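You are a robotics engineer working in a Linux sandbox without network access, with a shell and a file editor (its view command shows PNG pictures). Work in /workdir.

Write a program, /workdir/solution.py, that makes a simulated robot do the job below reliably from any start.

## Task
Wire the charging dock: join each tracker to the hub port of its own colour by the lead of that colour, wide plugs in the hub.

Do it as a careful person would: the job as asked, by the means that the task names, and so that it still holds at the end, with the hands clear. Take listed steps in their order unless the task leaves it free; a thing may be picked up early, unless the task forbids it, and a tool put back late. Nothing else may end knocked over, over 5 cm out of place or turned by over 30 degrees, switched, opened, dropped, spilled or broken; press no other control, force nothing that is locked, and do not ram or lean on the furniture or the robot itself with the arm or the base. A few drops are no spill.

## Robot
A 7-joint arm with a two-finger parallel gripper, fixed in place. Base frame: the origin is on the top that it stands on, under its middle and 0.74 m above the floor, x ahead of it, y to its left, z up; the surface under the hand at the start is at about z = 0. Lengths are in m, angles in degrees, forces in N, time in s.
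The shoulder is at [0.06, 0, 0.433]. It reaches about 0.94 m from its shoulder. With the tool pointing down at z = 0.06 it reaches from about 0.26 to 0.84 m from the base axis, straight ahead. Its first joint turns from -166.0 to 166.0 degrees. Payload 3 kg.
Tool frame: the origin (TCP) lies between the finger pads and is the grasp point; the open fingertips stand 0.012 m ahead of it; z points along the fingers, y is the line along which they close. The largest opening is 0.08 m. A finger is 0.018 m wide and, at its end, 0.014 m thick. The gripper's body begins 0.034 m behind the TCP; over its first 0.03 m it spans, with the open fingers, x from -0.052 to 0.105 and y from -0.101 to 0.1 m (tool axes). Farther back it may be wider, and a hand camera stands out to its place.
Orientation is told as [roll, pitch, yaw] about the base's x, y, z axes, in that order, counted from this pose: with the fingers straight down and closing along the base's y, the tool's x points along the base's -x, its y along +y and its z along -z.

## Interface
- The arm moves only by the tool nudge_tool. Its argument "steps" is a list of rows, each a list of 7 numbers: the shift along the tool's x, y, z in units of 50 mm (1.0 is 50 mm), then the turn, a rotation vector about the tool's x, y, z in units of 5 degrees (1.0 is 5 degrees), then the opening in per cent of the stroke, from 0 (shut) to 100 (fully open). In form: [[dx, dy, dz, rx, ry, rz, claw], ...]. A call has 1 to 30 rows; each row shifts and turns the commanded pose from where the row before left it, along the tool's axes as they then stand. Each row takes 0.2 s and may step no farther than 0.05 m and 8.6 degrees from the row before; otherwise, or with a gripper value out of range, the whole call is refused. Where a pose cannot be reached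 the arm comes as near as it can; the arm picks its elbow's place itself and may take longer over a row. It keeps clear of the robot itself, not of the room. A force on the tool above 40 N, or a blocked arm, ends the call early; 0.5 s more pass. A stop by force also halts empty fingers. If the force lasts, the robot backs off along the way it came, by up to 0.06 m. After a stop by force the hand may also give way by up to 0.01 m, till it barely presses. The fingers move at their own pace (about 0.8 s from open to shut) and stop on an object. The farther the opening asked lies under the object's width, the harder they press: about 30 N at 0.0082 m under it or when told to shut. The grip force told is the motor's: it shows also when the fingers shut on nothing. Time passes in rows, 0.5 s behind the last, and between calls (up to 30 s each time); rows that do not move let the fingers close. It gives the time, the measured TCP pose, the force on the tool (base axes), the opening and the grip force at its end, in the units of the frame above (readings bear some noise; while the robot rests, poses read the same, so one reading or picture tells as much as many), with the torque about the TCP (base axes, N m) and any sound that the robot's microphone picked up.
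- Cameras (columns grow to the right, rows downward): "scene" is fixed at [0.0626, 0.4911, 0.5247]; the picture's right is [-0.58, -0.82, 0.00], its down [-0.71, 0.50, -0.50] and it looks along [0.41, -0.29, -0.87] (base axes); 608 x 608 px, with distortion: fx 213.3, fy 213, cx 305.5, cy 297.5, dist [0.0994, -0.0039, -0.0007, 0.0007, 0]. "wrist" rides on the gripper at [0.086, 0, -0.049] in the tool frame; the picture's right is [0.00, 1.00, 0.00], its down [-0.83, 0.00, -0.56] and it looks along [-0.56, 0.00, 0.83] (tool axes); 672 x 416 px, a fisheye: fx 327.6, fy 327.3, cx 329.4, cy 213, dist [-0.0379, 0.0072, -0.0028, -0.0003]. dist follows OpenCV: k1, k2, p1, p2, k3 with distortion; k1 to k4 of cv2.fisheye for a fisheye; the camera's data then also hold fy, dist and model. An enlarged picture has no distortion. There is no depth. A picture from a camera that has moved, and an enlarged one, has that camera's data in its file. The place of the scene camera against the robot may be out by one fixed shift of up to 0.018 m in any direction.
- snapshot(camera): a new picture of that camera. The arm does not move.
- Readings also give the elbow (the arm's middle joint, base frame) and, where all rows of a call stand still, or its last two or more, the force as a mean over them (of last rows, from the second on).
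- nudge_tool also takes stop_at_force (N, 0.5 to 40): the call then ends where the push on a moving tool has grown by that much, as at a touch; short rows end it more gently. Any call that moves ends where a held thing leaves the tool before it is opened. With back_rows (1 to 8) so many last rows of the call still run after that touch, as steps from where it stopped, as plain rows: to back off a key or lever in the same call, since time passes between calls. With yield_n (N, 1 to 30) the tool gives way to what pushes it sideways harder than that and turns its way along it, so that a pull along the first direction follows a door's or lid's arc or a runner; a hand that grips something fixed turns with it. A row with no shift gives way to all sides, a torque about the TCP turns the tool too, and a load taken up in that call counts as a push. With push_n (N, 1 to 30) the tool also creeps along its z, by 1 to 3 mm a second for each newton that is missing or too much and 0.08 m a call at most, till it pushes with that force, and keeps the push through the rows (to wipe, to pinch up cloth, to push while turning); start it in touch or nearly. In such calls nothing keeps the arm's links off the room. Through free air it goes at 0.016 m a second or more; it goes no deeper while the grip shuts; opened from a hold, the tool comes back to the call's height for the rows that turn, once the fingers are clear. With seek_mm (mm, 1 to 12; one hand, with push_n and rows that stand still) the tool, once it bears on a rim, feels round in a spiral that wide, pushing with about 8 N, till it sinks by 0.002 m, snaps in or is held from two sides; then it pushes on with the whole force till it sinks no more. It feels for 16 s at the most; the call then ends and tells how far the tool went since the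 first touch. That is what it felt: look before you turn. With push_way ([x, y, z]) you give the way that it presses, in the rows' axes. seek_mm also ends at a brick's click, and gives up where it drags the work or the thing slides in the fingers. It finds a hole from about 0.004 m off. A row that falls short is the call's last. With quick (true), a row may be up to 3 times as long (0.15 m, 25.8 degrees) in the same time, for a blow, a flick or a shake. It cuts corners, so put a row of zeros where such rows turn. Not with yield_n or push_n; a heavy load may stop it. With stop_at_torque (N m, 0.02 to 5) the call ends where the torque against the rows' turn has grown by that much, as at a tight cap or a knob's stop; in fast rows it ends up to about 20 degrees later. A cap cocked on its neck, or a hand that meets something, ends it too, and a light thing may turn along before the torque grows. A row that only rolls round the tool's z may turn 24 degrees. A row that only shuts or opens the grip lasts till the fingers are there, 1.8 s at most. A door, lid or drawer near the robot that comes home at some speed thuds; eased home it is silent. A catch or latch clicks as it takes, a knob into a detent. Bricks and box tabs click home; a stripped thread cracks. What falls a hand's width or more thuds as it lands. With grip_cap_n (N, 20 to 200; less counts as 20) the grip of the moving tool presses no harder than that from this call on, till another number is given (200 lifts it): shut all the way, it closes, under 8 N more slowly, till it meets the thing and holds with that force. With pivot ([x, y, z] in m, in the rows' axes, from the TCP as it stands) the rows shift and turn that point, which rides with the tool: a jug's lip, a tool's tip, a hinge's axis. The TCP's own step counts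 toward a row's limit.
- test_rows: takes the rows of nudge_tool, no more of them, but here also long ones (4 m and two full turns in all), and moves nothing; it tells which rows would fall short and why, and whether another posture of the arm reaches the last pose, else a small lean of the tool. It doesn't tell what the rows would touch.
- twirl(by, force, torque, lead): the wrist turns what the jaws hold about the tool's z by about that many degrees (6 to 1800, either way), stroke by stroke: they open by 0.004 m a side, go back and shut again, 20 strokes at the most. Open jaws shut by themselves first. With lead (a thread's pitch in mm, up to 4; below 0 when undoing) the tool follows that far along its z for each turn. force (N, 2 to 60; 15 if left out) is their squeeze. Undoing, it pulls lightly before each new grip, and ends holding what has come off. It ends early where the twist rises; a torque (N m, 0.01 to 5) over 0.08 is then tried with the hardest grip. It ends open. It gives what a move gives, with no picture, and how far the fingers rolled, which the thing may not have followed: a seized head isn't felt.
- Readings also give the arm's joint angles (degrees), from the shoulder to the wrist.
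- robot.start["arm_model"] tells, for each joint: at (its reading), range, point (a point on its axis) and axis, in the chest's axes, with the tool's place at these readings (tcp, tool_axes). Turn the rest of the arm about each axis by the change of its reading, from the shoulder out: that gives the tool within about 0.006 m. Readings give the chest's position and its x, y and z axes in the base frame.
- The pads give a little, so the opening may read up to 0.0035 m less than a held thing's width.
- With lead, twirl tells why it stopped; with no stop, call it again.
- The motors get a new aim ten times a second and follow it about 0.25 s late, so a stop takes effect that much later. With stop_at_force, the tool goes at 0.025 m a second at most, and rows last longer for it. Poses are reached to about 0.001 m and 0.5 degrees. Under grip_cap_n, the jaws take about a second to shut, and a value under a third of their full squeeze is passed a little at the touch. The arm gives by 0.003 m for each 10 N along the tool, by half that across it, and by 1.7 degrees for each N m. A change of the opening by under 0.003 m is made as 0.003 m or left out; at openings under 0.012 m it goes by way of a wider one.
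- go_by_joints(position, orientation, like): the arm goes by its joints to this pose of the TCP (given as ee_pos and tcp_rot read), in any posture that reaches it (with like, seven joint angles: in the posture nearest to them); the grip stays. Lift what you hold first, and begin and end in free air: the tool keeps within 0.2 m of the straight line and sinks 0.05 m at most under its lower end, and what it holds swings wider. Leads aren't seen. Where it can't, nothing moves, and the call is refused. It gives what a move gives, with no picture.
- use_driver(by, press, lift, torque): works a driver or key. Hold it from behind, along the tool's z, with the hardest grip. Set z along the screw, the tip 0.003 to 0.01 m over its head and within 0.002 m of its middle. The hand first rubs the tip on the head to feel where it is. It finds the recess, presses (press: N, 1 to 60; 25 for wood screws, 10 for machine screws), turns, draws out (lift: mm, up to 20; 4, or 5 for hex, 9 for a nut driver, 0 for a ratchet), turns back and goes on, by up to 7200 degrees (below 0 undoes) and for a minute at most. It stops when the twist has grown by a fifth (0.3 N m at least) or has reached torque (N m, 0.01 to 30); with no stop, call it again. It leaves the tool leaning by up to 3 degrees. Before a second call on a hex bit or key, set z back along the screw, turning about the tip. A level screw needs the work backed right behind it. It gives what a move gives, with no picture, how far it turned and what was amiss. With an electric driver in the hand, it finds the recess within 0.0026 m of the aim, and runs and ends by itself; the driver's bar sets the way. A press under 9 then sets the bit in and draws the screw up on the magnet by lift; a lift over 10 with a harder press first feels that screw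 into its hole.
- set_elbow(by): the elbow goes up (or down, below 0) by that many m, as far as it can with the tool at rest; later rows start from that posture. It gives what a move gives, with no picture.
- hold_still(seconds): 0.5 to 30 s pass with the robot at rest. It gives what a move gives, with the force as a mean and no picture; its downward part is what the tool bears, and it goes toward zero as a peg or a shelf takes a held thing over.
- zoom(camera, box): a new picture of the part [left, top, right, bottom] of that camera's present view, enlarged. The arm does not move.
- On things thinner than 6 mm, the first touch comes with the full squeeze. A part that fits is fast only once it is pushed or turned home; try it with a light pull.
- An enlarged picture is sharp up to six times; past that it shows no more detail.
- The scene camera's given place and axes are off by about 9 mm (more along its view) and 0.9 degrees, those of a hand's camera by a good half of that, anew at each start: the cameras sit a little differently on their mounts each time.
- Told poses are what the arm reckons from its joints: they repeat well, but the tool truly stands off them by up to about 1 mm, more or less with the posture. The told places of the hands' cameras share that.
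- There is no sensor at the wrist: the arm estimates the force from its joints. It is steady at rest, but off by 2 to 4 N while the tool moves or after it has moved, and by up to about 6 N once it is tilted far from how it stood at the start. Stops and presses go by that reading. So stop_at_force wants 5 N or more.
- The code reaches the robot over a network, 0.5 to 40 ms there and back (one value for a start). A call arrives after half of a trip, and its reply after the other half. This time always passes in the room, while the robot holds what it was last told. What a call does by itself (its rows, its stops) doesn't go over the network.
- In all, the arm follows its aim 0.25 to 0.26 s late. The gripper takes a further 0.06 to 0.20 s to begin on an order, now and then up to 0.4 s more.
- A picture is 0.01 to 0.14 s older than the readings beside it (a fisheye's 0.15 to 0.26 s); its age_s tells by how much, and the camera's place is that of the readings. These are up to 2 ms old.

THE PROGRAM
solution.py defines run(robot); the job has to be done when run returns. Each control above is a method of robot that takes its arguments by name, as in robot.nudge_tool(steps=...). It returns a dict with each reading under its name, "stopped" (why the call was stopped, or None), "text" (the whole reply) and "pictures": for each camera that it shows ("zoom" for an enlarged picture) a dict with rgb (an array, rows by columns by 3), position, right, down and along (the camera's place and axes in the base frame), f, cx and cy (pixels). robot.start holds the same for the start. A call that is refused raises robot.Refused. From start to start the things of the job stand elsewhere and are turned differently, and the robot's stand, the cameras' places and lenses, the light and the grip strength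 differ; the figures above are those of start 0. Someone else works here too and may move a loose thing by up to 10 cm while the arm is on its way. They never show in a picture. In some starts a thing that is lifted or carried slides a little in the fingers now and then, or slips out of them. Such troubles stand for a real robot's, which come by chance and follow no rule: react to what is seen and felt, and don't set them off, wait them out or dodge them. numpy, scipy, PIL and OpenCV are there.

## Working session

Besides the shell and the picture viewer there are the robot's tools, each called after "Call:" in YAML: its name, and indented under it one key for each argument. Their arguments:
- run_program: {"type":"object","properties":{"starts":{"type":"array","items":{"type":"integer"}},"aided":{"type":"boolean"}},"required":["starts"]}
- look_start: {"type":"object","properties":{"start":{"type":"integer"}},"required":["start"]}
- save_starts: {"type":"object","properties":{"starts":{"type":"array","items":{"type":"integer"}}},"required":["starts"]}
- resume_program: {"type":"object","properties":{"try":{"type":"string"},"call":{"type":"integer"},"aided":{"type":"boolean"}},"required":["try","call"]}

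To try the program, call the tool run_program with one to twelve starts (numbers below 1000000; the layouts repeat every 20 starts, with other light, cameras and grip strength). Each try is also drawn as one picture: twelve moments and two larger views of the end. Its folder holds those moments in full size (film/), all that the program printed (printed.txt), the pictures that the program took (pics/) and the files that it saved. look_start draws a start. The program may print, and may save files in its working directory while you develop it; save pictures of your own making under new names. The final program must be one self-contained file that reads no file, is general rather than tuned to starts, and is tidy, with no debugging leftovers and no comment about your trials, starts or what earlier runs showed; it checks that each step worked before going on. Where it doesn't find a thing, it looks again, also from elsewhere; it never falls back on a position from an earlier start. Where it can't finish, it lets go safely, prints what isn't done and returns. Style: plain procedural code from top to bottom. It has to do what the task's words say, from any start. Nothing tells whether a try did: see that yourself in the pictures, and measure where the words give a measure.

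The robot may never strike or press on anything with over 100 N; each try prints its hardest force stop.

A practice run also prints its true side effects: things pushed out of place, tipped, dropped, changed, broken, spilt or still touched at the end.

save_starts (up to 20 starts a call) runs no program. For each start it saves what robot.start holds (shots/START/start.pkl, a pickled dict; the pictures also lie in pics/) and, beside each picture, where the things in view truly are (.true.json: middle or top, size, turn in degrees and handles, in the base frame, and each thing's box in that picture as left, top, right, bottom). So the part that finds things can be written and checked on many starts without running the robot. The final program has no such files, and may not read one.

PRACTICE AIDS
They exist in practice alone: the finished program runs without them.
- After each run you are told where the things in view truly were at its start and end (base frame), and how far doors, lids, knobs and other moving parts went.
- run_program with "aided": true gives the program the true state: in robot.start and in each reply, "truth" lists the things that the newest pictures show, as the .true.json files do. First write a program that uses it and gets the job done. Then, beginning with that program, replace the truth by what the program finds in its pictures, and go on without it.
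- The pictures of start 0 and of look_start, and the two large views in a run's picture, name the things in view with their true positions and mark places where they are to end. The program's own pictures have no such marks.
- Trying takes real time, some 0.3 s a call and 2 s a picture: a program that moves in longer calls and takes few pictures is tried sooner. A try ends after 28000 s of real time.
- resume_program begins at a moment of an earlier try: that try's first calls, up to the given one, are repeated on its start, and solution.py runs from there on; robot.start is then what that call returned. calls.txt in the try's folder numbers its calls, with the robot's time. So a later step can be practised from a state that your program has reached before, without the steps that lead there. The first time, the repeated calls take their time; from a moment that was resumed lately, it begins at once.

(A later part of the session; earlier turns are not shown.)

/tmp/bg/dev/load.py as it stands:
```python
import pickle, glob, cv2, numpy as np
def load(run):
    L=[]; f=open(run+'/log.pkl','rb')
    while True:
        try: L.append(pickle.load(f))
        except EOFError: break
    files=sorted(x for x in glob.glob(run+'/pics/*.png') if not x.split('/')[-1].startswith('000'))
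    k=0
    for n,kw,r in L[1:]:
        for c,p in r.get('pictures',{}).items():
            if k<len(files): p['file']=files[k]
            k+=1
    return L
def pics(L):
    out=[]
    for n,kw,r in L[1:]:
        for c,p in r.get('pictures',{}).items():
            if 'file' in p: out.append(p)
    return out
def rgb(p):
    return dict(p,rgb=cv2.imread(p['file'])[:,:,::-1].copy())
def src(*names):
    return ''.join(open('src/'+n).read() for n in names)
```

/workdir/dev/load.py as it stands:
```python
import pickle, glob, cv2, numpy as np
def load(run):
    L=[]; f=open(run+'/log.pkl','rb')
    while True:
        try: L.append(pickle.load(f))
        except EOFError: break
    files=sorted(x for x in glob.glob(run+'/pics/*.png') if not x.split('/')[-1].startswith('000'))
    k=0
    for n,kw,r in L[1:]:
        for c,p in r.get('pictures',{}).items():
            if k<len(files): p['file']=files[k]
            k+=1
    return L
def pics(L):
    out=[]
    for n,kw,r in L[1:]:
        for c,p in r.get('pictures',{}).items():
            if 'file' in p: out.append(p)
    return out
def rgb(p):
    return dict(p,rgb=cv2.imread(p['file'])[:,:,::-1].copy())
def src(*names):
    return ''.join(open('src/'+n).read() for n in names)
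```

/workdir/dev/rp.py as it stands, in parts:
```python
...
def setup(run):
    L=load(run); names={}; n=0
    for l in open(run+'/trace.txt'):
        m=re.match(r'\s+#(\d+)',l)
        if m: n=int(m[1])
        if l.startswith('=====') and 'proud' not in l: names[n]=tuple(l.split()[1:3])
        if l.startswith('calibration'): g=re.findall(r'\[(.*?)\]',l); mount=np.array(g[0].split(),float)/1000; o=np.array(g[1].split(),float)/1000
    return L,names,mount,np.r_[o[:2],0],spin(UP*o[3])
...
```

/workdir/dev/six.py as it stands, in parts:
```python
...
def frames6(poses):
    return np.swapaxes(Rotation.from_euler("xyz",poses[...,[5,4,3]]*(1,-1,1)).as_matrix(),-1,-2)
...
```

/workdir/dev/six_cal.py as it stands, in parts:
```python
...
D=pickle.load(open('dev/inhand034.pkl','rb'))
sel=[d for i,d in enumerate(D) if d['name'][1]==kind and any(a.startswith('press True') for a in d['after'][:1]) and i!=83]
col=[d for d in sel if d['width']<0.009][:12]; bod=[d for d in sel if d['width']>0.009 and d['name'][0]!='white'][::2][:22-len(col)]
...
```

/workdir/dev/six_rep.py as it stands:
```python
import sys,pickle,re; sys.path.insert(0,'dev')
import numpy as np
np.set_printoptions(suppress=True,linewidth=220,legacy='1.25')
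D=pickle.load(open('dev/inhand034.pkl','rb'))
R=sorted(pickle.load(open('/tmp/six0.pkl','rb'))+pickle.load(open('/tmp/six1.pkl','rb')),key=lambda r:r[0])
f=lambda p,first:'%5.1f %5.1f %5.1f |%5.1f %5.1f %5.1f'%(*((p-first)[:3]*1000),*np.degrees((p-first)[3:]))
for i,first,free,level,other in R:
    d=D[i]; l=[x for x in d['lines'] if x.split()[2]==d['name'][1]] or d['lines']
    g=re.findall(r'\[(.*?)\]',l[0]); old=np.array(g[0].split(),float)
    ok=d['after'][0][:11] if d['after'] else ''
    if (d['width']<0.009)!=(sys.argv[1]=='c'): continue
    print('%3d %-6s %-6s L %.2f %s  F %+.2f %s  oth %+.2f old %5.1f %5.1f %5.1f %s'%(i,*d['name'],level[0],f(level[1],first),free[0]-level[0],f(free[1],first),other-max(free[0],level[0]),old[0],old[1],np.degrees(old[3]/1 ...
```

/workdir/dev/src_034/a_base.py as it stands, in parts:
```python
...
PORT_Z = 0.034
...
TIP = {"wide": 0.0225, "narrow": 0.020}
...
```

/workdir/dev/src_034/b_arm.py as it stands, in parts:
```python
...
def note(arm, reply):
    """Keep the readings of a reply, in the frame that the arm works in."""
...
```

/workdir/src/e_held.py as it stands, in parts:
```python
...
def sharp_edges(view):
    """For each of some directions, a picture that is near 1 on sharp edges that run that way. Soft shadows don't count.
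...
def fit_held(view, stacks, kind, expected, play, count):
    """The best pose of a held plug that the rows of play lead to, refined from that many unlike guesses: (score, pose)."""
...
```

```bash
cd /workdir; python3 dev/six_rep.py b | sed 's/oth [^ ]* //; s/press True/ok/' | cut -c1-150
```

```text
  0 green  narrow L 0.58   0.2  -0.3   0.0 |  0.5   0.0  -0.7  F +0.08   0.2  -0.1   0.1 |  0.5  -2.3  -0.2  old   0.2  -0.5   0.2 press False
  1 green  wide   L 0.66   0.1  -0.5   0.0 |  0.5   0.0   0.6  F +0.03   0.2   0.3  -0.9 |  0.2  -0.9   0.8  old   0.3   0.8   0.5 ok 
  2 yellow narrow L 0.60   0.4   0.2   0.0 |  0.6   0.0   1.8  F +0.03   0.2   0.9  -1.2 |  0.8   0.1   0.3  old   0.3   0.7   0.6 press False
  3 yellow wide   L 0.45  -0.2  -4.0   0.0 |  1.4   0.0  -4.7  F +0.26   0.3  -0.7  -3.7 | -1.1  -4.2  -3.4  old   0.3   0.1  -0.7 press False
  4 yellow wide   L 0.40   0.1  -3.8   0.0 |  1.3   0.0  -0.9  F +0.28   0.5  -0.8  -4.0 | -0.8  -3.5  -1.8  old   0.0  -0.2  -0.1 seek  5.5 [
  5 yellow wide   L 0.39   0.2  -3.1   0.0 |  1.6   0.0   2.7  F +0.29   0.4  -1.0  -4.1 | -0.3   0.1  -1.8  old  -0.0   0.2   0.5 seek  5.0 [
  6 blue   wide   L 0.43   0.6   0.6   0.0 | -0.5   0.0   2.0  F +0.20   0.1  -2.0   1.1 |  1.2  -5.7  -0.7  old   0.2   0.1   1.2 seek snap -
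  7 blue   narrow L 0.67   0.5  -1.1   0.0 | -0.8   0.0  -0.4  F -0.00   0.5  -0.6  -0.4 | -0.5  -1.2   0.0  old   0.4  -0.4  -0.7 press False
 11 white  narrow L 0.44   0.1  -3.1   0.0 | -0.5   0.0  -2.7  F +0.07  -0.2  -0.7  -4.6 | -0.1  -0.0  -3.0  old   0.2  -1.0  -1.7 press False
 12 green  narrow L 0.61  -0.2  -0.2   0.0 | -1.4   0.0  -1.3  F +0.00  -0.2  -0.3   0.1 | -1.4   0.7  -1.6  old  -0.3  -0.1  -1.1 ok 
 13 green  wide   L 0.41   0.4  -3.9   0.0 | -0.5   0.0   1.4  F +0.30   0.2  -1.8  -3.5 | -0.2  -0.4   2.7  old  -0.1   0.4   1.0 press False
 14 green  wide   L 0.44   0.1  -3.8   0.0 | -1.9   0.0   3.7  F +0.27  -0.0  -1.9  -3.7 | -1.7   0.8   2.8  old  -0.2  -0.2  -0.5 seek snap -
 15 yellow narrow L 0.54  -0.5  -1.2   0.0 |  0.4   0.0  -0.8  F +0.06  -0.3  -0.4   2.8 |  0.0 -12.9   0.4  old  -0.3   0.5  -0.0 ok 
 16 yellow wide   L 0.71  -0.2  -1.3   0.0 | -1.0   0.0  -0.5  F +0.01  -0.1  -0.8  -0.5 | -1.3  -0.9   0.4  old  -0.4   1.0  -0.3 ok 
 18 red    narrow L 0.61  -0.6  -1.6   0.0 | -1.1   0.0  -0.4  F +0.01  -0.6  -1.6  -0.0 | -1.1  -0.6  -0.6  old  -0.6   0.2  -0.9 ok 
 19 blue   wide   L 0.65  -0.5  -1.4   0.0 |  0.3   0.0   0.0  F +0.01  -0.5  -1.7   0.5 |  0.3  -0.0   0.2  old  -0.6   0.9   0.1 ok 
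 20 blue   narrow L 0.45  -0.4   0.2   0.0 | -1.0   0.0  -1.9  F +0.12  -0.4  -0.4   0.3 | -1.8  -9.9  -2.8  old  -0.4   1.4  -1.5 press False
 21 blue   narrow L 0.44  -0.4   0.6   0.0 |  0.2   0.0   1.5  F +0.19  -0.7   0.6  -5.4 |  0.5   0.6  -1.0  old  -0.3   0.0   0.8 seek snap -
 23 white  narrow L 0.49  -0.2  10.4   0.0 |  0.3   0.0   2.4  F +0.04   0.1   9.5   1.2 | -0.3   1.9   1.4  old  -0.5  11.2   0.6 put down [-
 24 white  narrow L 0.58  -0.3  -0.7   0.0 | -0.9   0.0   0.5  F +0.05  -0.3  -0.5   1.0 | -1.1  -4.4  -0.8  old  -0.6   3.6   0.3 ok 
 25 green  narrow L 0.57  -0.4   0.4   0.0 | -1.0   0.0   0.6  F +0.04  -0.4  -0.2   1.1 | -1.2   3.7   0.6  old  -0.6  -0.2  -0.2 ok 
 26 green  wide   L 0.40  -0.2  -5.7   0.0 |  0.1   0.0  -1.8  F +0.28  -0.3  -2.0  -5.3 |  1.1  -1.4   2.5  old  -0.5  -1.7   0.9 press False
 27 yellow narrow L 0.58  -0.5  -1.8   0.0 | -0.4   0.0  -0.4  F +0.04  -0.4  -0.5  -1.5 | -0.4  -0.4   0.7  old  -0.5  -0.9  -0.1 press False
 28 yellow wide   L 0.61  -0.4  -2.2   0.0 | -1.9   0.0   1.9  F +0.10  -0.5   0.8  -3.3 | -0.9  -2.7   0.7  old  -0.5   1.8  -0.5 press False
 29 blue   wide   L 0.67  -0.5  -1.2   0.0 | -0.7   0.0   0.1  F +0.01  -0.5  -0.7  -0.5 | -0.6  -0.9   0.2  old  -0.7   0.2   0.2 press False
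 30 blue   narrow L 0.40  -1.1   0.1   0.0 | -1.7   0.0  -1.5  F +0.16  -1.1   1.0  -5.8 | -1.9   0.6  -0.7  old  -1.2   1.1  -1.2 press False
 31 blue   narrow L 0.44  -0.9   0.4   0.0 |  0.2   0.0  -1.1  F +0.16  -0.8   1.0  -6.1 |  0.1  -0.6   2.0  old   0.2   0.1   0.7 seek snap -
 32 red    narrow L 0.61  -0.6  -1.8   0.0 | -1.6   0.0   2.4  F +0.03  -0.6  -2.5   1.2 | -2.3   5.8  -0.2  old  -0.8  -2.8  -1.0 press False
 35 white  narrow L 0.57  -0.5  -2.2   0.0 | -1.1   0.0  -0.4  F +0.08  -0.4  -1.4  -1.3 | -1.2   0.9   2.0  old  -0.6   1.4   0.8 ok 
 36 green  narrow L 0.62  -0.3  -0.0   0.0 | -0.3   0.0  -1.2  F +0.06  -0.5   0.5  -1.4 |  0.2  -0.8  -1.4  old  -0.4  -1.1   0.1 ok 
 37 green  wide   L 0.42  -0.0  -1.5   0.0 |  0.9   0.0  -0.5  F +0.27  -0.1  -0.3  -3.1 |  1.9  -0.7   1.3  old  -0.1  -1.5   1.0 press False
 38 yellow wide   L 0.64  -0.4  -0.6   0.0 | -2.0   0.0   1.1  F +0.04  -0.4   0.2  -1.0 | -1.6  -1.3   1.4  old  -0.8   0.6  -0.6 ok 
 39 yellow narrow L 0.69  -0.6  -2.0   0.0 |  0.4   0.0  -1.3  F +0.01  -0.5  -1.1  -1.1 |  0.3  -1.2   0.0  old  -0.5  -1.4   0.1 ok 
 42 blue   wide   L 0.67  -0.5  -0.4   0.0 | -0.2   0.0   0.5  F +0.02  -0.5  -0.1  -0.4 | -0.2  -1.5   0.4  old  -0.4  -1.6  -0.4 press False
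 43 blue   narrow L 0.61  -0.4   2.1   0.0 | -1.1   0.0   0.4  F +0.03  -0.4   2.8  -1.3 | -1.0  -1.4   0.6  old  -0.6   1.1  -0.7 press False
 45 white  narrow L 0.62   0.3  -2.5   0.0 | -1.1   0.0   1.8  F +0.05   0.2  -2.3  -1.2 | -0.5  -1.7  -4.4  old   0.0  -2.1   0.5 ok 
 46 green  narrow L 0.53   0.9   1.7   0.0 | -0.4   0.0   0.2  F +0.00   0.9   1.1   0.8 | -0.1   1.2   0.6  old   0.9   0.6  -0.4 ok 
 47 green  wide   L 0.56   0.8   0.7   0.0 |  2.4   0.0  -2.0  F +0.11   1.2  -1.6   2.0 |  1.1  -7.4   0.9  old   0.9  -1.9   2.3 seek  3.7 [
 51 yellow wide   L 0.59   1.6  -0.8   0.0 | -1.0   0.0  -0.9  F +0.09   1.6  -0.5   0.4 | -1.1  -3.1   0.3  old   1.3   0.9  -0.1 ok 
 52 red    narrow L 0.53   0.8  -1.4   0.0 |  0.3   0.0  -0.3  F +0.04   1.0  -1.2   0.1 | -0.2   0.8  -0.4  old   0.9  -1.1  -0.1 ok 
 54 green  narrow L 0.43   0.2   1.7   0.0 |  1.5   0.0  -1.3  F +0.12   1.0  -1.2   2.8 | -0.8  -6.1  -0.2  old   0.6   1.2   0.6 seek snap -
 56 white  narrow L 0.51   1.2  -0.4   0.0 | -0.3   0.0  -0.2  F +0.08   1.3  -0.9   1.6 | -0.6  -2.8   1.6  old   0.7   2.2   1.4 ok 
 57 green  narrow L 0.61   0.1   1.0   0.0 | -0.2   0.0  -0.4  F +0.04   0.1   0.9   0.2 | -0.2  -1.4  -0.6  old   0.2   0.1  -0.5 ok 
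 58 green  wide   L 0.45   0.7  -5.1   0.0 |  1.3   0.0  -2.0  F +0.14  -0.0  -2.0  -4.6 |  2.2  -1.9   3.2  old   0.1  -0.4   1.5 seek  4.4 [
 59 yellow narrow L 0.59  -0.1  -0.5   0.0 |  0.4   0.0  -1.0  F +0.03  -0.2   0.4  -1.0 |  0.2  -1.9  -0.2  old   0.0   0.5   0.4 ok 
 60 yellow wide   L 0.56   0.1  -1.7   0.0 | -0.5   0.0  -0.6  F +0.12   0.0  -0.5  -0.9 | -1.1  -4.4  -1.0  old  -0.0   1.2  -0.2 ok 
 61 blue   wide   L 0.58  -0.1  -1.2   0.0 |  0.1   0.0  -0.6  F +0.06  -0.1  -1.3   0.4 |  0.2  -1.9  -0.2  old  -0.0  -0.4   0.1 press False
 62 blue   narrow L 0.47  -0.3  -3.1   0.0 | -1.7   0.0  -2.7  F +0.10  -0.8  -0.4  -3.9 | -0.8  -0.5  -4.8  old  -0.6   0.6  -0.6 press False
 63 red    narrow L 0.38   1.4  -5.6   0.0 |  0.9   0.0  -0.6  F +0.25   0.3  -0.9  -7.5 |  2.3  -3.3   0.7  old   0.6  -2.1   1.4 press False
 64 red    narrow L 0.44   0.0  -5.9   0.0 |  2.6   0.0  -2.0  F +0.13   0.3  -2.8  -4.8 | -0.3  -3.4  -0.4  old  -0.3   0.1   0.0 seek  0.0 [
 67 white  narrow L 0.56   0.2   3.8   0.0 |  0.2   0.0  -1.2  F +0.01   0.1   4.1  -0.4 | -0.0  -1.4  -1.4  old   0.1   4.5  -1.3 press False
 68 yellow narrow L 0.56   0.0  -4.7   0.0 |  2.0   0.0  -0.6  F +0.05  -0.1  -2.2  -3.4 |  0.9  -1.4   2.0  old  -0.1  -1.9   0.7 press False
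 69 yellow narrow L 0.48  -0.5  -3.9   0.0 |  1.8   0.0  -2.6  F +0.11  -0.3  -1.8  -3.9 | -0.0   1.0   3.0  old  -0.2   0.0  -0.5 seek snap -
 70 green  narrow L 0.64   1.3  -0.3   0.0 |  1.4   0.0  -1.5  F +0.01   1.3   0.1  -0.6 |  1.2  -1.0  -1.4  old   1.5  -1.4   0.4 press False
 71 green  wide   L 0.59   1.0  -0.3   0.0 |  0.1   0.0  -1.1  F +0.12   0.9   0.5   0.0 | -0.2  -5.8  -1.0  old   1.2   0.3   0.0 seek snap -
 72 yellow narrow L 0.61   1.3  -1.8   0.0 |  1.7   0.0  -1.0  F +0.01   1.3  -0.6  -1.3 |  1.4  -0.1  -0.8  old   1.5  -1.0   0.7 press False
 73 yellow wide   L 0.47   1.9  -4.4   0.0 | -2.1   0.0  -2.3  F +0.26   1.1  -2.0  -3.1 | -0.9  -0.9  -1.8  old   1.4  -1.8  -0.0 press False
 74 yellow wide   L 0.40   1.4  -3.7   0.0 |  0.6   0.0  -0.2  F +0.27   1.3  -1.8  -2.8 | -0.2  -0.8  -0.6  old   0.2   0.3  -0.1 seek snap -
 76 red    narrow L 0.65   1.3  -0.7   0.0 |  2.0   0.0  -1.2  F +0.04   1.1   0.9  -1.7 |  1.5  -0.5  -1.2  old   1.4   0.4   1.0 ok 
 77 blue   wide   L 0.65   1.9  -3.3   0.0 |  1.2   0.0  -0.2  F +0.06   1.7  -2.0  -1.4 |  1.0  -1.2   1.0  old   1.8  -1.8   1.6 press False
 78 blue   wide   L 0.53   1.4  -2.9   0.0 | -0.7   0.0  -0.6  F +0.08   1.0  -1.7  -1.6 | -0.4  -0.7  -0.7  old  -0.4  -0.0  -0.5 seek snap -
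 79 blue   narrow L 0.43   1.4  -6.1   0.0 |  2.3   0.0  -0.5  F +0.17   1.2  -3.3  -5.1 |  0.4  -0.1  -3.2  old   1.5  -2.8  -0.2 ok 
 82 white  narrow L 0.56   0.7  -3.5   0.0 |  2.4   0.0  -1.6  F +0.06   0.5  -3.0  -0.6 |  2.7   0.3  -3.3  old   1.2  -2.7   0.1 press False
 85 green  narrow L 0.62  -0.1   0.3   0.0 | -0.5   0.0   0.3  F +0.01  -0.1   0.2  -0.0 | -0.5   0.8  -0.1  old  -0.3  -0.2  -0.2 ok 
 86 green  wide   L 0.39  -0.1  -4.6   0.0 | -0.6   0.0  -0.5  F +0.28  -0.4  -1.5  -4.8 |  2.0  -1.7   3.1  old  -0.4  -0.7   1.0 press False
 87 green  wide   L 0.37  -0.0  -4.4   0.0 | -1.4   0.0  -0.1  F +0.30  -0.1  -0.7  -5.8 |  0.2  -2.3   1.5  old   0.4   0.0  -0.4 seek  5.7 [
 88 green  wide   L 0.42  -0.2  -3.4   0.0 | -0.7   0.0  -0.8  F +0.32  -0.4  -0.1  -5.6 |  1.2  -4.2  -1.7  old  -0.2   0.6   0.3 seek snap -
 89 yellow narrow L 0.51   0.0  -1.8   0.0 | -0.7   0.0  -0.9  F +0.13  -0.2   0.6  -3.3 |  0.1  -1.5  -1.0  old  -0.1   0.4   0.6 press False
 90 yellow wide   L 0.66  -0.3  -1.8   0.0 | -0.7   0.0  -0.0  F +0.01  -0.3  -1.3  -0.7 | -0.6  -1.1  -0.1  old  -0.6  -0.3  -0.0 press False
 91 blue   wide   L 0.62  -0.0  -1.0   0.0 | -0.3   0.0   0.1  F +0.01  -0.1  -0.8  -0.2 | -0.2  -1.0  -0.8  old  -0.2   0.6   0.3 ok 
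 92 blue   narrow L 0.43  -0.2  -5.0   0.0 | -1.7   0.0   0.5  F +0.26  -0.2  -2.3  -6.3 | -1.4   4.5  -0.4  old  -0.2  -0.8  -0.5 press False
 93 red    narrow L 0.59  -0.1  -1.1   0.0 | -0.9   0.0   0.6  F +0.03  -0.2  -0.4  -1.2 | -0.7   0.7   0.6  old  -0.2  -0.0  -0.4 press False
 97 white  narrow L 0.49  -0.7  10.6   0.0 |  1.0   0.0  -1.7  F +0.09  -0.6  12.4  -1.4 |  0.8 -12.2   1.0  old  -0.7  13.2   0.9 put down [-
 98 white  narrow L 0.39  -0.1  -3.0   0.0 |  0.9   0.0   1.5  F +0.19  -0.3  -3.7   5.9 |  1.1 -13.0  -1.0  old   0.2   5.6  -0.4 
 99 white  narrow L 0.47  -0.1  -1.9   0.0 |  1.4   0.0  -1.0  F +0.10   0.2  -2.7   4.9 | -0.3 -15.8  -0.9  old   0.1   0.0   0.3 seek snap -
100 green  narrow L 0.57  -1.4   1.0   0.0 | -0.0   0.0   0.5  F +0.01  -1.4   0.8   0.2 |  0.2  -0.3   0.5  old  -1.5   0.3  -0.1 ok 
101 yellow narrow L 0.59  -1.2  -0.4   0.0 | -0.4   0.0   0.0  F +0.04  -1.0   0.2  -0.8 | -0.7  -0.3   2.5  old  -1.2   0.5  -0.2 ok 
102 yellow wide   L 0.62  -1.0  -0.3   0.0 | -0.7   0.0   0.8  F +0.02  -1.0  -0.3   0.1 | -0.6  -4.9   1.0  old  -1.3  -1.1   0.2 press False
103 blue   wide   L 0.60  -0.9  -1.5   0.0 |  0.2   0.0   0.7  F +0.01  -0.9  -1.1  -0.5 |  0.2  -0.8   0.7  old  -1.1  -0.0   0.3 ok 
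104 blue   narrow L 0.45  -1.5  -1.8   0.0 | -2.0   0.0   2.0  F +0.07  -1.5   0.1  -4.4 | -2.6   1.1  -2.2  old  -1.5   1.3  -1.2 press False
105 blue   narrow L 0.48  -1.5  -1.3   0.0 |  0.3   0.0  -0.8  F +0.08  -1.6   0.6  -5.3 |  0.3  -0.0  -0.9  old  -0.1  -0.4   0.8 seek snap -
106 red    narrow L 0.58  -1.5  -0.1   0.0 | -0.0   0.0   0.2  F +0.01  -1.6  -0.2   0.2 |  0.1  -0.4  -0.6  old  -1.6   0.4  -0.0 ok 
112 white  narrow L 0.54  -1.0   3.0   0.0 | -1.0   0.0  -1.0  F +0.03  -0.9   3.1  -0.4 | -1.4   2.4   0.3  old  -1.1   1.9   0.4 ok 
114 green  narrow L 0.57  -0.5   0.4   0.0 |  0.2   0.0  -0.9  F +0.05  -0.6   1.1  -0.9 |  0.2   3.8  -2.1  old  -0.4  -0.7  -0.4 ok 
115 green  wide   L 0.34  -0.3  -4.4   0.0 |  2.9   0.0  -0.3  F +0.31  -0.2  -1.6  -5.4 |  2.2  -0.1   3.4  old  -0.0  -0.5   1.6 press False
116 yellow narrow L 0.64  -0.2  -3.0   0.0 | -0.3   0.0  -0.1  F +0.03  -0.3  -1.8  -1.4 | -0.9  -2.1   1.3  old  -0.3  -2.1  -0.2 press False
117 yellow wide   L 0.48  -0.3   0.4   0.0 | -0.4   0.0  -0.8  F +0.07  -0.2   0.7  -0.9 | -1.3  -6.0   1.0  old  -0.3   1.8  -0.3 seek snap -
118 blue   wide   L 0.62  -0.2  -1.8   0.0 |  0.4   0.0  -0.7  F +0.02  -0.1  -0.6  -1.4 | -0.5  -2.1   1.1  old  -0.0  -0.5   0.2 press False
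119 blue   narrow L 0.49  -0.7  -2.1   0.0 | -0.4   0.0  -0.4  F +0.18  -0.9  -0.2  -4.6 | -1.4  -0.9  -2.8  old  -0.8   0.5  -0.8 press False
120 red    narrow L 0.58  -0.4  -0.7   0.0 |  0.4   0.0  -0.9  F -0.01  -0.4  -1.3  -0.3 |  0.3  -2.8  -0.9  old  -0.2   0.3  -0.2 seek  1.1 [
122 white  narrow L 0.58  -0.0  -1.6   0.0 | -0.7   0.0  -0.7  F -0.01  -0.2  -0.0  -1.8 | -0.4  -2.3  -1.1  old  -0.1  -0.3  -0.5 press False
127 white  narrow L 0.61  -0.2  -2.0   0.0 | -1.1   0.0  -0.3  F +0.00  -0.2  -1.7  -0.4 | -1.2  -0.2   0.2  old  -0.3  -0.8  -1.2 press False
129 white  narrow L 0.50   0.4  -4.7   0.0 | -1.0   0.0  -0.7  F +0.16   0.1  -1.3  -3.3 | -0.6  -0.5   1.7  old   0.3  -0.8  -4.0 press False
130 green  narrow L 0.61  -0.7  -0.2   0.0 |  0.1   0.0   0.9  F +0.04  -0.7  -0.6   0.6 |  0.2   1.8   1.0  old  -0.8  -0.9   0.2 press False
131 green  narrow L 0.50  -0.4   0.0   0.0 | -0.0   0.0   0.3  F +0.13  -0.4  -0.3   1.1 | -0.0   8.2  -0.2  old   0.3   0.0  -0.3 seek snap -
132 green  wide   L 0.64  -0.5  -2.3   0.0 |  0.4   0.0  -0.2  F +0.05  -0.5  -2.7   0.6 |  0.3  -0.5  -1.1  old  -0.6  -0.4   0.4 ok 
133 yellow narrow L 0.64  -0.4  -0.8   0.0 | -0.7   0.0   2.1  F +0.01  -0.4  -1.2   0.4 | -0.7   0.0   1.7  old  -0.6   1.5   0.3 seek  -0.5 
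134 yellow wide   L 0.46  -1.0  -2.0   0.0 |  0.4   0.0   0.4  F +0.21  -0.5   0.4  -3.2 | -1.8  -1.2  -2.2  old  -0.7   2.5  -1.1 ok 
136 red    narrow L 0.57  -0.4  -0.6   0.0 |  0.5   0.0  -0.3  F +0.00  -0.4  -0.1   3.6 |  0.2 -11.7   0.5  old  -0.5   0.9   0.4 ok 
137 blue   wide   L 0.63  -0.7  -1.0   0.0 |  0.6   0.0  -0.5  F +0.04  -0.7  -0.9  -0.2 |  0.4  -0.8  -0.4  old  -0.7   1.0   0.6 ok 
138 blue   narrow L 0.46  -0.8  -3.2   0.0 | -1.6   0.0   1.1  F +0.23  -0.9  -1.0  -3.1 | -2.0  -1.0  -2.0  old  -1.0   0.5  -1.0 ok 
140 white  narrow L 0.57  -1.0  -3.0   0.0 |  1.7   0.0  -1.0  F +0.05  -1.0  -1.7  -1.6 |  1.1  -1.5   3.0  old  -0.7   1.2  -1.5 ok 
141 yellow wide   L 0.50  -0.5  -0.2   0.0 |  0.3   0.0  -0.3  F +0.12  -0.8  -0.7   0.9 |  1.7  -2.5  -0.1  old  -0.6   1.4   0.6 press False
142 yellow narrow L 0.56  -0.7   1.0   0.0 |  1.4   0.0   0.7  F +0.03  -0.7  -0.5   1.9 |  1.7   2.3   0.2  old  -0.6   2.1  -0.2 seek snap -
143 green  narrow L 0.47  -0.7  -1.6   0.0 |  0.6   0.0  -1.8  F +0.13  -0.7  -0.5  -0.7 |  1.7  10.5  -2.7  old  -0.6  -1.2   0.3 ok 
144 green  wide   L 0.57   0.1  -2.9   0.0 |  1.0   0.0   0.1  F +0.16  -0.1  -2.0   4.1 |  1.1 -23.1   0.1  old  -0.0   2.3   0.2 seek snap -
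145 blue   wide   L 0.48  -0.3  -0.3   0.0 |  0.6   0.0  -1.0  F +0.14  -0.4  -0.1  -0.0 |  1.0  -2.7  -0.3  old  -0.3   1.1   0.5 ok 
146 blue   narrow L 0.54  -0.6  -0.4   0.0 |  1.7   0.0   0.6  F +0.08  -0.8   1.2  -2.2 |  1.8  -0.5   0.9  old  -0.6   2.9  -0.3 ok 
147 red    narrow L 0.56  -0.5   0.9   0.0 |  0.9   0.0  -0.6  F +0.05  -0.4   0.3   1.1 |  1.4   2.6  -1.2  old  -0.4   1.6   0.3 press False
150 white  narrow L 0.41  -0.9  14.2   0.0 |  1.8   0.0  -1.6  F +0.11  -1.0  16.6  -3.2 |  1.0   1.9  -1.5  old  -1.3  15.8  -0.9 put down [-
151 white  narrow L 0.51  -1.0  -0.6   0.0 |  0.3   0.0  -1.7  F +0.03  -1.1  -0.8   1.9 |  1.5  -5.5  -0.8  old  -0.9   2.4  -1.5 ok 
```

```bash
cd /workdir; cat > dev/six_val.py <<'EOF'
import sys,pickle,re,ast; sys.path.insert(0,'dev')
from rp import *
from six import frames6
D=pickle.load(open('dev/inhand034.pkl','rb'))
R=sorted(pickle.load(open('/tmp/six0.pkl','rb'))+pickle.load(open('/tmp/six1.pkl','rb')),key=lambda r:r[0])
SS={}
rows=[]
for i,first,free,level,other in R:
    d=D[i]
    if not d['after'] or d['after'][0].startswith('put'): continue
    if d['run'] not in SS:
        S=setup(d['run']); l=[x for x in open(d['run']+'/trace.txt') if x.startswith('{')][0]; SS[d['run']]=S,eval(l)
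    S,ports=SS[d['run']]; L=S[0]; n=d['n']+1
    while L[n][0]!='nudge_tool': n+=1
    arm=dict(origin=S[3],frame=S[4],popped=False,snapped=False); note(arm,L[n][2])
    p=free[1]; F=frames6(p[None])[0]; tip=p[:3]+TIP[d['name'][1]]*F[0]
    turn=arm['axes']@d['axes'].T; tip=turn@(tip-d['pos'])+arm['pos']; way=turn@F[0]
    a=d['after']; ok=a[0].startswith(('press True','seek snap')) or (len(a)>2 and a[1].startswith('short') and a[2].startswith('press True')) or (a[0].startswith('seek') and len(a)>1 and (a[1].startswith('press True') or len(a)>3 and a[3].startswith('press True')))
    rows.append((d['width']<0.009,a[0][:4],bool(ok),d['name'][1],i,d['name'][0],(tip[0]-ports[d['name']])*1000,tip[1]*1000,(tip[2]-PORT_Z)*1000,np.degrees(np.arcsin(way[2])),free[0],free[0]-level[0]))
for k in sorted({r[:4] for r in rows}):
    sel=[r for r in rows if r[:4]==k]; A=np.array([r[6:10] for r in sel])
    print(k,len(sel),'mean',A.mean(0).round(2),'sd',A.std(0).round(2))
    for r in sel:
        if not k[2] or abs(r[8]-0.3)>1.5 or k[1]=='seek': print('      ',r[4],r[5],np.round(r[6:],2))
EOF
python3 dev/six_val.py
```

```text
(False, 'pres', False, 'narrow') 14 mean [-0.11  2.59  0.77  1.83] sd [0.48 0.7  1.65 3.48]
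       0 green [ 0.31  2.03  0.32 -0.26  0.66  0.08]
       2 yellow [-0.46  2.68 -0.81  2.27  0.63  0.03]
       7 blue [-0.67  3.05 -0.44  0.94  0.67 -0.  ]
       20 blue [ 0.69  1.63  1.22 -7.95  0.56  0.12]
       30 blue [-0.3   3.12 -0.48  3.03  0.56  0.16]
       32 red [0.19 1.87 3.37 8.06 0.64 0.03]
       62 blue [-0.36  2.66  1.63  1.93  0.57  0.1 ]
       63 red [-0.31  4.   -2.04 -1.03  0.63  0.25]
       68 yellow [-0.71  2.45 -0.65  0.77  0.61  0.05]
       82 white [-0.39  3.36  0.03  2.43  0.62  0.06]
       93 red [0.14 3.52 0.1  2.99 0.62 0.03]
       104 blue [-0.74  1.93  2.33  3.39  0.52  0.07]
       130 green [0.57 2.07 2.74 4.09 0.65 0.04]
       147 red [0.51 1.88 3.52 4.95 0.61 0.05]
(False, 'pres', False, 'wide') 6 mean [-0.02  2.19 -0.35  0.4 ] sd [0.36 0.91 0.92 1.31]
       3 yellow [-0.23  3.16 -0.71 -2.08  0.71  0.26]
       13 green [0.31 1.95 0.04 1.99 0.7  0.3 ]
       73 yellow [-0.68  3.03 -1.06  1.23  0.73  0.26]
       77 blue [0.03 1.41 0.79 1.08 0.7  0.06]
       86 green [ 0.05  2.87 -1.78  0.53  0.67  0.28]
       141 yellow [ 0.42  0.7   0.6  -0.33  0.62  0.12]
(False, 'pres', True, 'narrow') 41 mean [0.09 2.63 0.33 1.4 ] sd [0.4  1.15 1.1  3.59]
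       15 yellow [ -0.11   3.33  -1.37 -10.41   0.59   0.06]
       25 green [-0.03  2.4   2.63  6.02  0.61  0.04]
       27 yellow [ 0.26  3.22 -2.07  1.67  0.62  0.04]
       89 yellow [-0.34  3.74 -1.38  0.44  0.63  0.13]
       92 blue [-0.33  1.76  1.91  6.63  0.69  0.26]
       100 green [-0.18  2.51  1.92  1.88  0.58  0.01]
       122 white [ 0.28  3.43 -1.36 -0.44  0.57 -0.01]
       143 green [ 0.06  4.7   3.14 12.5   0.6   0.13]
(False, 'pres', True, 'wide') 22 mean [ 0.    2.16 -0.33  0.63] sd [0.37 0.73 0.78 1.2 ]
       26 green [-0.    3.01 -1.64  1.08  0.68  0.28]
       102 yellow [ 0.05  2.71 -1.52 -2.63  0.64  0.02]
(False, 'seek', False, 'narrow') 1 mean [0.64 1.91 3.49 6.09] sd [0. 0. 0. 0.]
       64 red [0.64 1.91 3.49 6.09 0.57 0.13]
(False, 'seek', False, 'wide') 2 mean [-0.02  2.2  -1.1   0.03] sd [0.52 0.19 0.52 1.34]
       4 yellow [-0.54  2.39 -1.62 -1.31  0.68  0.28]
       87 green [ 0.5   2.   -0.59  1.37  0.67  0.3 ]
(False, 'seek', True, 'narrow') 10 mean [-0.24  3.13  0.97  5.07] sd [0.34 0.93 1.79 3.02]
       21 blue [-0.38  3.18 -0.42  2.92  0.63  0.19]
       31 blue [-0.47  2.92 -0.77  1.74  0.59  0.16]
       54 green [-0.42  2.5   1.96  4.06  0.55  0.12]
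       69 yellow [-0.27  3.48  0.15  3.06  0.59  0.11]
       99 white [-0.4   1.5   2.92  8.7   0.57  0.1 ]
       105 blue [-0.71  3.31  0.22  3.26  0.56  0.08]
       120 red [ 0.42  4.45 -1.59  1.38  0.58 -0.01]
       131 green [ 0.3   2.54  4.52 10.26  0.62  0.13]
       133 yellow [-0.03  4.85  0.46  7.95  0.64  0.01]
       142 yellow [-0.41  2.52  2.22  7.35  0.58  0.03]
(False, 'seek', True, 'wide') 11 mean [0.01 1.84 1.52 2.34] sd [0.59 0.83 2.1  2.27]
       5 yellow [-0.46  1.61 -0.19  2.49  0.68  0.29]
       6 blue [0.25 1.63 2.22 2.14 0.63 0.2 ]
       14 green [-0.63  0.6   1.58  3.68  0.7   0.27]
       47 green [-0.09  2.14  1.63  1.09  0.67  0.11]
       58 green [1.12 0.17 6.69 7.12 0.59 0.14]
       71 green [-0.3   2.83  2.06  2.56  0.71  0.12]
       74 yellow [0.53 1.95 0.85 1.24 0.68 0.27]
       78 blue [-1.1   1.44  1.28  1.4   0.61  0.08]
       88 green [ 0.2   2.44 -1.2  -1.91  0.74  0.32]
       117 yellow [ 0.27  2.9  -1.28  0.8   0.55  0.07]
       144 green [0.36 2.55 3.11 5.1  0.74 0.16]
(True, 'pres', False, 'wide') 2 mean [-0.28  0.68  9.81 10.53] sd [ 0.46  0.79  5.51 10.28]
       123 white [-0.74 -0.11  4.3   0.25  0.68  0.19]
       128 white [ 0.17  1.46 15.32 20.82  0.64  0.3 ]
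(True, 'pres', True, 'narrow') 5 mean [-0.55  3.09  1.17  3.92] sd [0.55 0.42 1.95 3.54]
       41 red [-0.78  3.72 -1.28  0.43  0.76  0.03]
       83 white [-1.48  3.36  4.58 10.75  0.48  0.08]
(True, 'pres', True, 'wide') 24 mean [0.03 2.01 1.14 2.43] sd [0.4  0.93 1.18 1.77]
       65 red [0.74 1.15 2.07 1.16 0.81 0.1 ]
       66 white [-0.33  0.8   2.19  2.92  0.79  0.12]
       107 red [0.71 1.53 2.85 1.77 0.74 0.  ]
       111 green [ 0.22  4.83  3.51 10.18  0.74  0.03]
       113 white [-0.43  0.7   2.84  3.31  0.67  0.03]
       149 white [-0.37  1.    2.47  2.79  0.67  0.05]
(True, 'seek', False, 'narrow') 1 mean [0.66 3.33 1.34 5.03] sd [0. 0. 0. 0.]
       96 white [0.66 3.33 1.34 5.03 0.57 0.21]
(True, 'seek', False, 'wide') 8 mean [-28.22   4.16   3.11   1.38] sd [72.64  4.77  1.83  8.73]
       80 white [-0.47  1.85  2.14  2.78  0.8   0.21]
       81 white [-220.3    10.65    0.57   -1.34    0.23    0.02]
       84 white [ -5.73  13.12   1.24 -19.07   0.59   0.24]
       108 white [-0.89  1.74  5.76  5.28  0.57  0.05]
       109 white [-0.18  5.23  2.97 12.26  0.73  0.09]
       110 white [3.14 0.86 4.5  7.86 0.26 0.05]
       124 white [-0.51  0.09  2.13 -0.23  0.69  0.19]
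       125 white [-0.77 -0.28  5.58  3.49  0.64  0.2 ]
(True, 'seek', True, 'wide') 1 mean [-0.71  1.35  1.47  2.44] sd [0. 0. 0. 0.]
       126 white [-0.71  1.35  1.47  2.44  0.74  0.22]
```

```bash
cd /workdir; cat > dev/six_b.py <<'EOF'
import sys,pickle,time,re; sys.path.insert(0,'dev')
import rp
from rp import *
from scipy.spatial import ConvexHull
from six import nominal,frames6
rp.ConvexHull=ConvexHull; rp.EDGE_DIRECTIONS=16; rp.METAL={"wide":(0.012,0.0042),"narrow":(0.0083,0.0023)}; rp.plug_frames=frames6
D=pickle.load(open('dev/inhand034.pkl','rb'))
R=sorted(pickle.load(open('/tmp/six0.pkl','rb'))+pickle.load(open('/tmp/six1.pkl','rb')),key=lambda r:r[0])
base=rp.plug_marks
kind=sys.argv[1]
sel=[r for r in R if D[r[0]]['width']>0.009 and D[r[0]]['name'][1]==kind and D[r[0]]['after'] and D[r[0]]['after'][0].startswith('press') and abs(r[2][1][2]-r[1][2])<0.0029 and r[0] not in(20,)]
E={r[0]:sharp_edges(D[r[0]]['view']) for r in sel}
for pinch,upto,dropsides in ((0,0,0),(0.00025,0.006,0),(0.0004,0.006,0),(0,0.006,1)):
    def pm(k):
        m=base(k).copy(); side=(np.abs(m[:,9])>0.9)&(m[:,0]<upto)
        if dropsides: return m[~side]
        m[side,1]-=np.sign(m[side,1])*pinch; return m
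    rp.plug_marks=pm; A=[]
    for i,first,*_ in sel:
        s,p=fit_held(*E[i],kind,first,np.diag([0.001,0.004,0.002,0.02,0.08,0.01]),4)
        A.append([s,(p-first)[2]*1000,np.degrees(p[4]),((p-first)[2]+TIP[kind]*p[4])*1000])
    A=np.array(A); print(kind,pinch,upto,dropsides,len(A),'mean',A.mean(0).round(2),'sd',A.std(0).round(2),'mad',np.median(np.abs(A-np.median(A,0)),0).round(2),flush=True)
EOF
export OMP_NUM_THREADS=1; (python3 dev/six_b.py wide &  python3 dev/six_b.py narrow; wait)
```

```text
wide 0 0 0 19 mean [ 0.66 -0.4  -1.65 -1.05] sd [0.03 0.56 1.25 0.73] mad [0.02 0.3  0.44 0.53]
wide 0.00025 0.006 0 19 mean [ 0.68 -0.04 -1.44 -0.6 ] sd [0.04 0.69 1.43 0.88] mad [0.01 0.53 0.65 0.65]
narrow 0 0 0 41 mean [ 0.61 -0.48 -0.06 -0.51] sd [0.04 1.06 2.34 1.28] mad [0.03 0.73 1.03 0.91]
wide 0.0004 0.006 0 19 mean [ 0.68  0.1  -1.27 -0.4 ] sd [0.04 0.84 1.33 1.04] mad [0.02 0.68 0.83 0.97]
wide 0 0.006 1 19 mean [ 0.74  0.09 -1.39 -0.46] sd [0.03 0.7  1.31 0.78] mad [0.03 0.52 0.42 0.36]
narrow 0.00025 0.006 0 41 mean [0.62 0.06 0.54 0.25] sd [0.04 1.   2.63 1.4 ] mad [0.03 0.67 1.01 0.83]
narrow 0.0004 0.006 0 41 mean [0.61 0.07 0.73 0.32] sd [0.06 1.01 2.67 1.43] mad [0.04 0.76 0.96 1.1 ]
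narrow 0 0.006 1 41 mean [ 0.66 -0.08  0.61  0.13] sd [0.05 1.05 2.73 1.43] mad [0.03 0.68 0.69 0.79]
```

```bash
cd /workdir; python3 - <<'EOF'
import glob,re
rows=[]
for f in sorted(glob.glob('runs/0[23]*/trace.txt')):
    if f[5:8]<'022': continue
    L=[l.strip() for l in open(f) if not l.startswith('  #')]
    kind=hold=None
    for i,l in enumerate(L):
        if l.startswith('====='): kind=l.split()[2]
        if l.startswith('grip'): hold=l.split()[1]
        if l.startswith('seek') and 'snap' not in l:
            s=float(l.split()[1]); nxt=[]
            for m in L[i+1:i+5]:
                if m.startswith(('press','short')): nxt.append(' '.join(m.split()[:2]))
                else: nxt.append(m[:7]); break
            rows.append((kind,hold,s,f[5:17],nxt))
for r in sorted(rows): print(*r)
EOF
```

```text
narrow body -17.7 024_start157 ['in hand']
narrow body -16.6 024_start154 ['in hand']
narrow body -16.4 024_start157 ['in hand']
narrow body -1.1 025_start172 ['press False', 'short -1.4', 'seat re']
narrow body -0.5 034_start198 ['press False', 'short -0.0', 'press True', 'seat ye']
narrow body -0.4 023_start131 ['press False', 'short 0.1', 'press True', 'seat wh']
narrow body 0.0 034_start192 ['press False', 'short 0.3', 'seat re']
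narrow body 0.4 025_start162 ['press False', 'short 1.0', 'seat wh']
narrow body 0.4 025_start167 ['press False', 'short 0.9', 'press True', 'seat ye']
narrow body 1.0 025_start167 ['press False', 'short 1.7', 'press True', 'seat re']
narrow body 1.1 034_start197 ['press False', 'short 1.7', 'press True', 'seat re']
narrow body 1.2 023_start134 ['press False', 'short 1.7', 'press True', 'seat bl']
narrow body 1.7 022_start100 ['press False', 'short 2.2', 'press True', 'seat gr']
narrow body 2.1 025_start179 ['press False', 'short 2.6', 'press True', 'seat bl']
narrow body 2.3 022_start114 ['press False', 'short 2.8', 'press True', 'seat ye']
narrow body 3.0 023_start131 ['press False', 'short 4.2', 'in hand']
narrow body 3.9 025_start169 ['press False', 'short 2.7', 'seat bl']
narrow body 4.1 022_start102 ['press False', 'short 3.9', 'in hand']
narrow body 7.7 023_start120 ['press False', 'short 7.9', 'put dow']
narrow body 7.8 023_start120 ['press False', 'short 8.2', 'in hand']
narrow collar -1.6 024_start156 ['press False', 'short -1.6', 'press False', 'seat wh']
narrow collar -1.2 034_start194 ['press False', 'short -10.7', 'seat gr']
narrow collar 3.8 024_start156 ['press True', 'seat bl']
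narrow collar 4.0 025_start167 ['press False', 'short 2.5', 'press False', 'seat wh']
narrow collar 4.4 023_start135 ['press True', 'seat re']
narrow rolling -2.1 022_start118 ['press False', 'short -1.5', 'press True', 'seat ye']
narrow rolling -1.3 023_start138 ['press False', 'short -0.8', 'press True', 'seat ye']
wide body 1.9 025_start161 ['press False', 'short 2.4', 'press True', 'seat ye']
wide body 2.7 022_start100 ['press False', 'short 3.2', 'press True', 'seat ye']
wide body 3.0 023_start122 ['press False', 'short 3.4', 'press True', 'seat gr']
wide body 3.1 025_start172 ['press False', 'short 3.1', 'press True', 'seat gr']
wide body 3.2 025_start166 ['press False', 'short 3.6', 'press True', 'seat gr']
wide body 3.4 024_start156 ['press False', 'short 3.9', 'press True', 'seat ye']
wide body 3.5 023_start135 ['press False', 'short 3.9', 'seat gr']
wide body 3.7 034_start190 ['press False', 'short 4.2', 'press True', 'seat gr']
wide body 4.0 025_start167 ['press False', 'short 3.5', 'press True', 'seat ye']
wide body 4.0 025_start173 ['press True', 'seat gr']
wide body 4.4 034_start192 ['press False', 'short 4.6', 'press True', 'seat gr']
wide body 4.7 025_start179 ['press False', 'short 5.1', 'press False', 'seat gr']
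wide body 5.0 034_start181 ['press False', 'short 4.5', 'press True', 'seat ye']
wide body 5.2 022_start117 ['press True', 'seat gr']
wide body 5.5 034_start181 ['press False', 'short 6.1', 'in hand']
wide body 5.7 034_start194 ['press False', 'short 6.3', 'in hand']
wide body 6.0 025_start176 ['press True', 'seat ye']
wide body 6.9 023_start135 ['press True', 'seat gr']
wide body 8.3 023_start130 ['press False', 'short 9.0', 'in hand']
wide body 9.9 023_start122 ['press False', 'short 8.5', 'in hand']
wide collar -34.0 034_start193 ['put dow']
wide collar -25.8 025_start179 ['survey ']
wide collar -23.0 024_start145 ['survey ']
wide collar -21.1 034_start196 ['===== g']
wide collar -19.6 032_start161 ['put dow']
wide collar -18.6 025_start163 ['===== y']
wide collar -16.6 025_start173 ['put dow']
wide collar -15.9 025_start179 ['seat re']
wide collar -9.6 025_start179 ['in hand']
wide collar -5.1 025_start173 ['in hand']
wide collar -4.5 034_start196 ['press False', 'short -10.6', 'in hand']
wide collar -3.5 034_start193 ['press False', 'short -11.1', 'seat re']
wide collar -2.8 025_start161 ['press False', 'short -8.8', 'seat re']
wide collar -2.4 025_start179 ['press True', 'seat wh']
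wide collar 2.3 024_start156 ['press False', 'short -0.8', 'seat bl']
wide collar 3.1 025_start173 ['press False', 'short -0.1', 'seat wh']
wide collar 3.3 023_start135 ['press True', 'seat wh']
wide collar 4.0 025_start169 ['press True', 'seat wh']
wide collar 4.7 025_start173 ['press False', 'short -7.2', 'put dow']
wide collar 5.7 034_start197 ['press True', 'seat wh']
wide collar 7.3 034_start193 ['press False', 'short -16.3', 'in hand']
wide collar 7.5 025_start173 ['press False', 'short 7.1', 'in hand']
wide collar 7.8 025_start173 ['press False', 'short 8.0', 'in hand']
wide collar 8.4 025_start173 ['press False', 'short 7.7', 'in hand']
wide collar 9.0 024_start145 ['press False', 'short 9.8', 'in hand']
wide collar 9.5 025_start163 ['press False', 'short 7.8', 'in hand']
wide collar 10.2 034_start196 ['press False', 'short 8.0', 'in hand']
wide collar 12.0 034_start197 ['press False', 'short 12.0', 'in hand']
wide collar 13.1 034_start197 ['press False', 'short 13.3', 'put dow']
```

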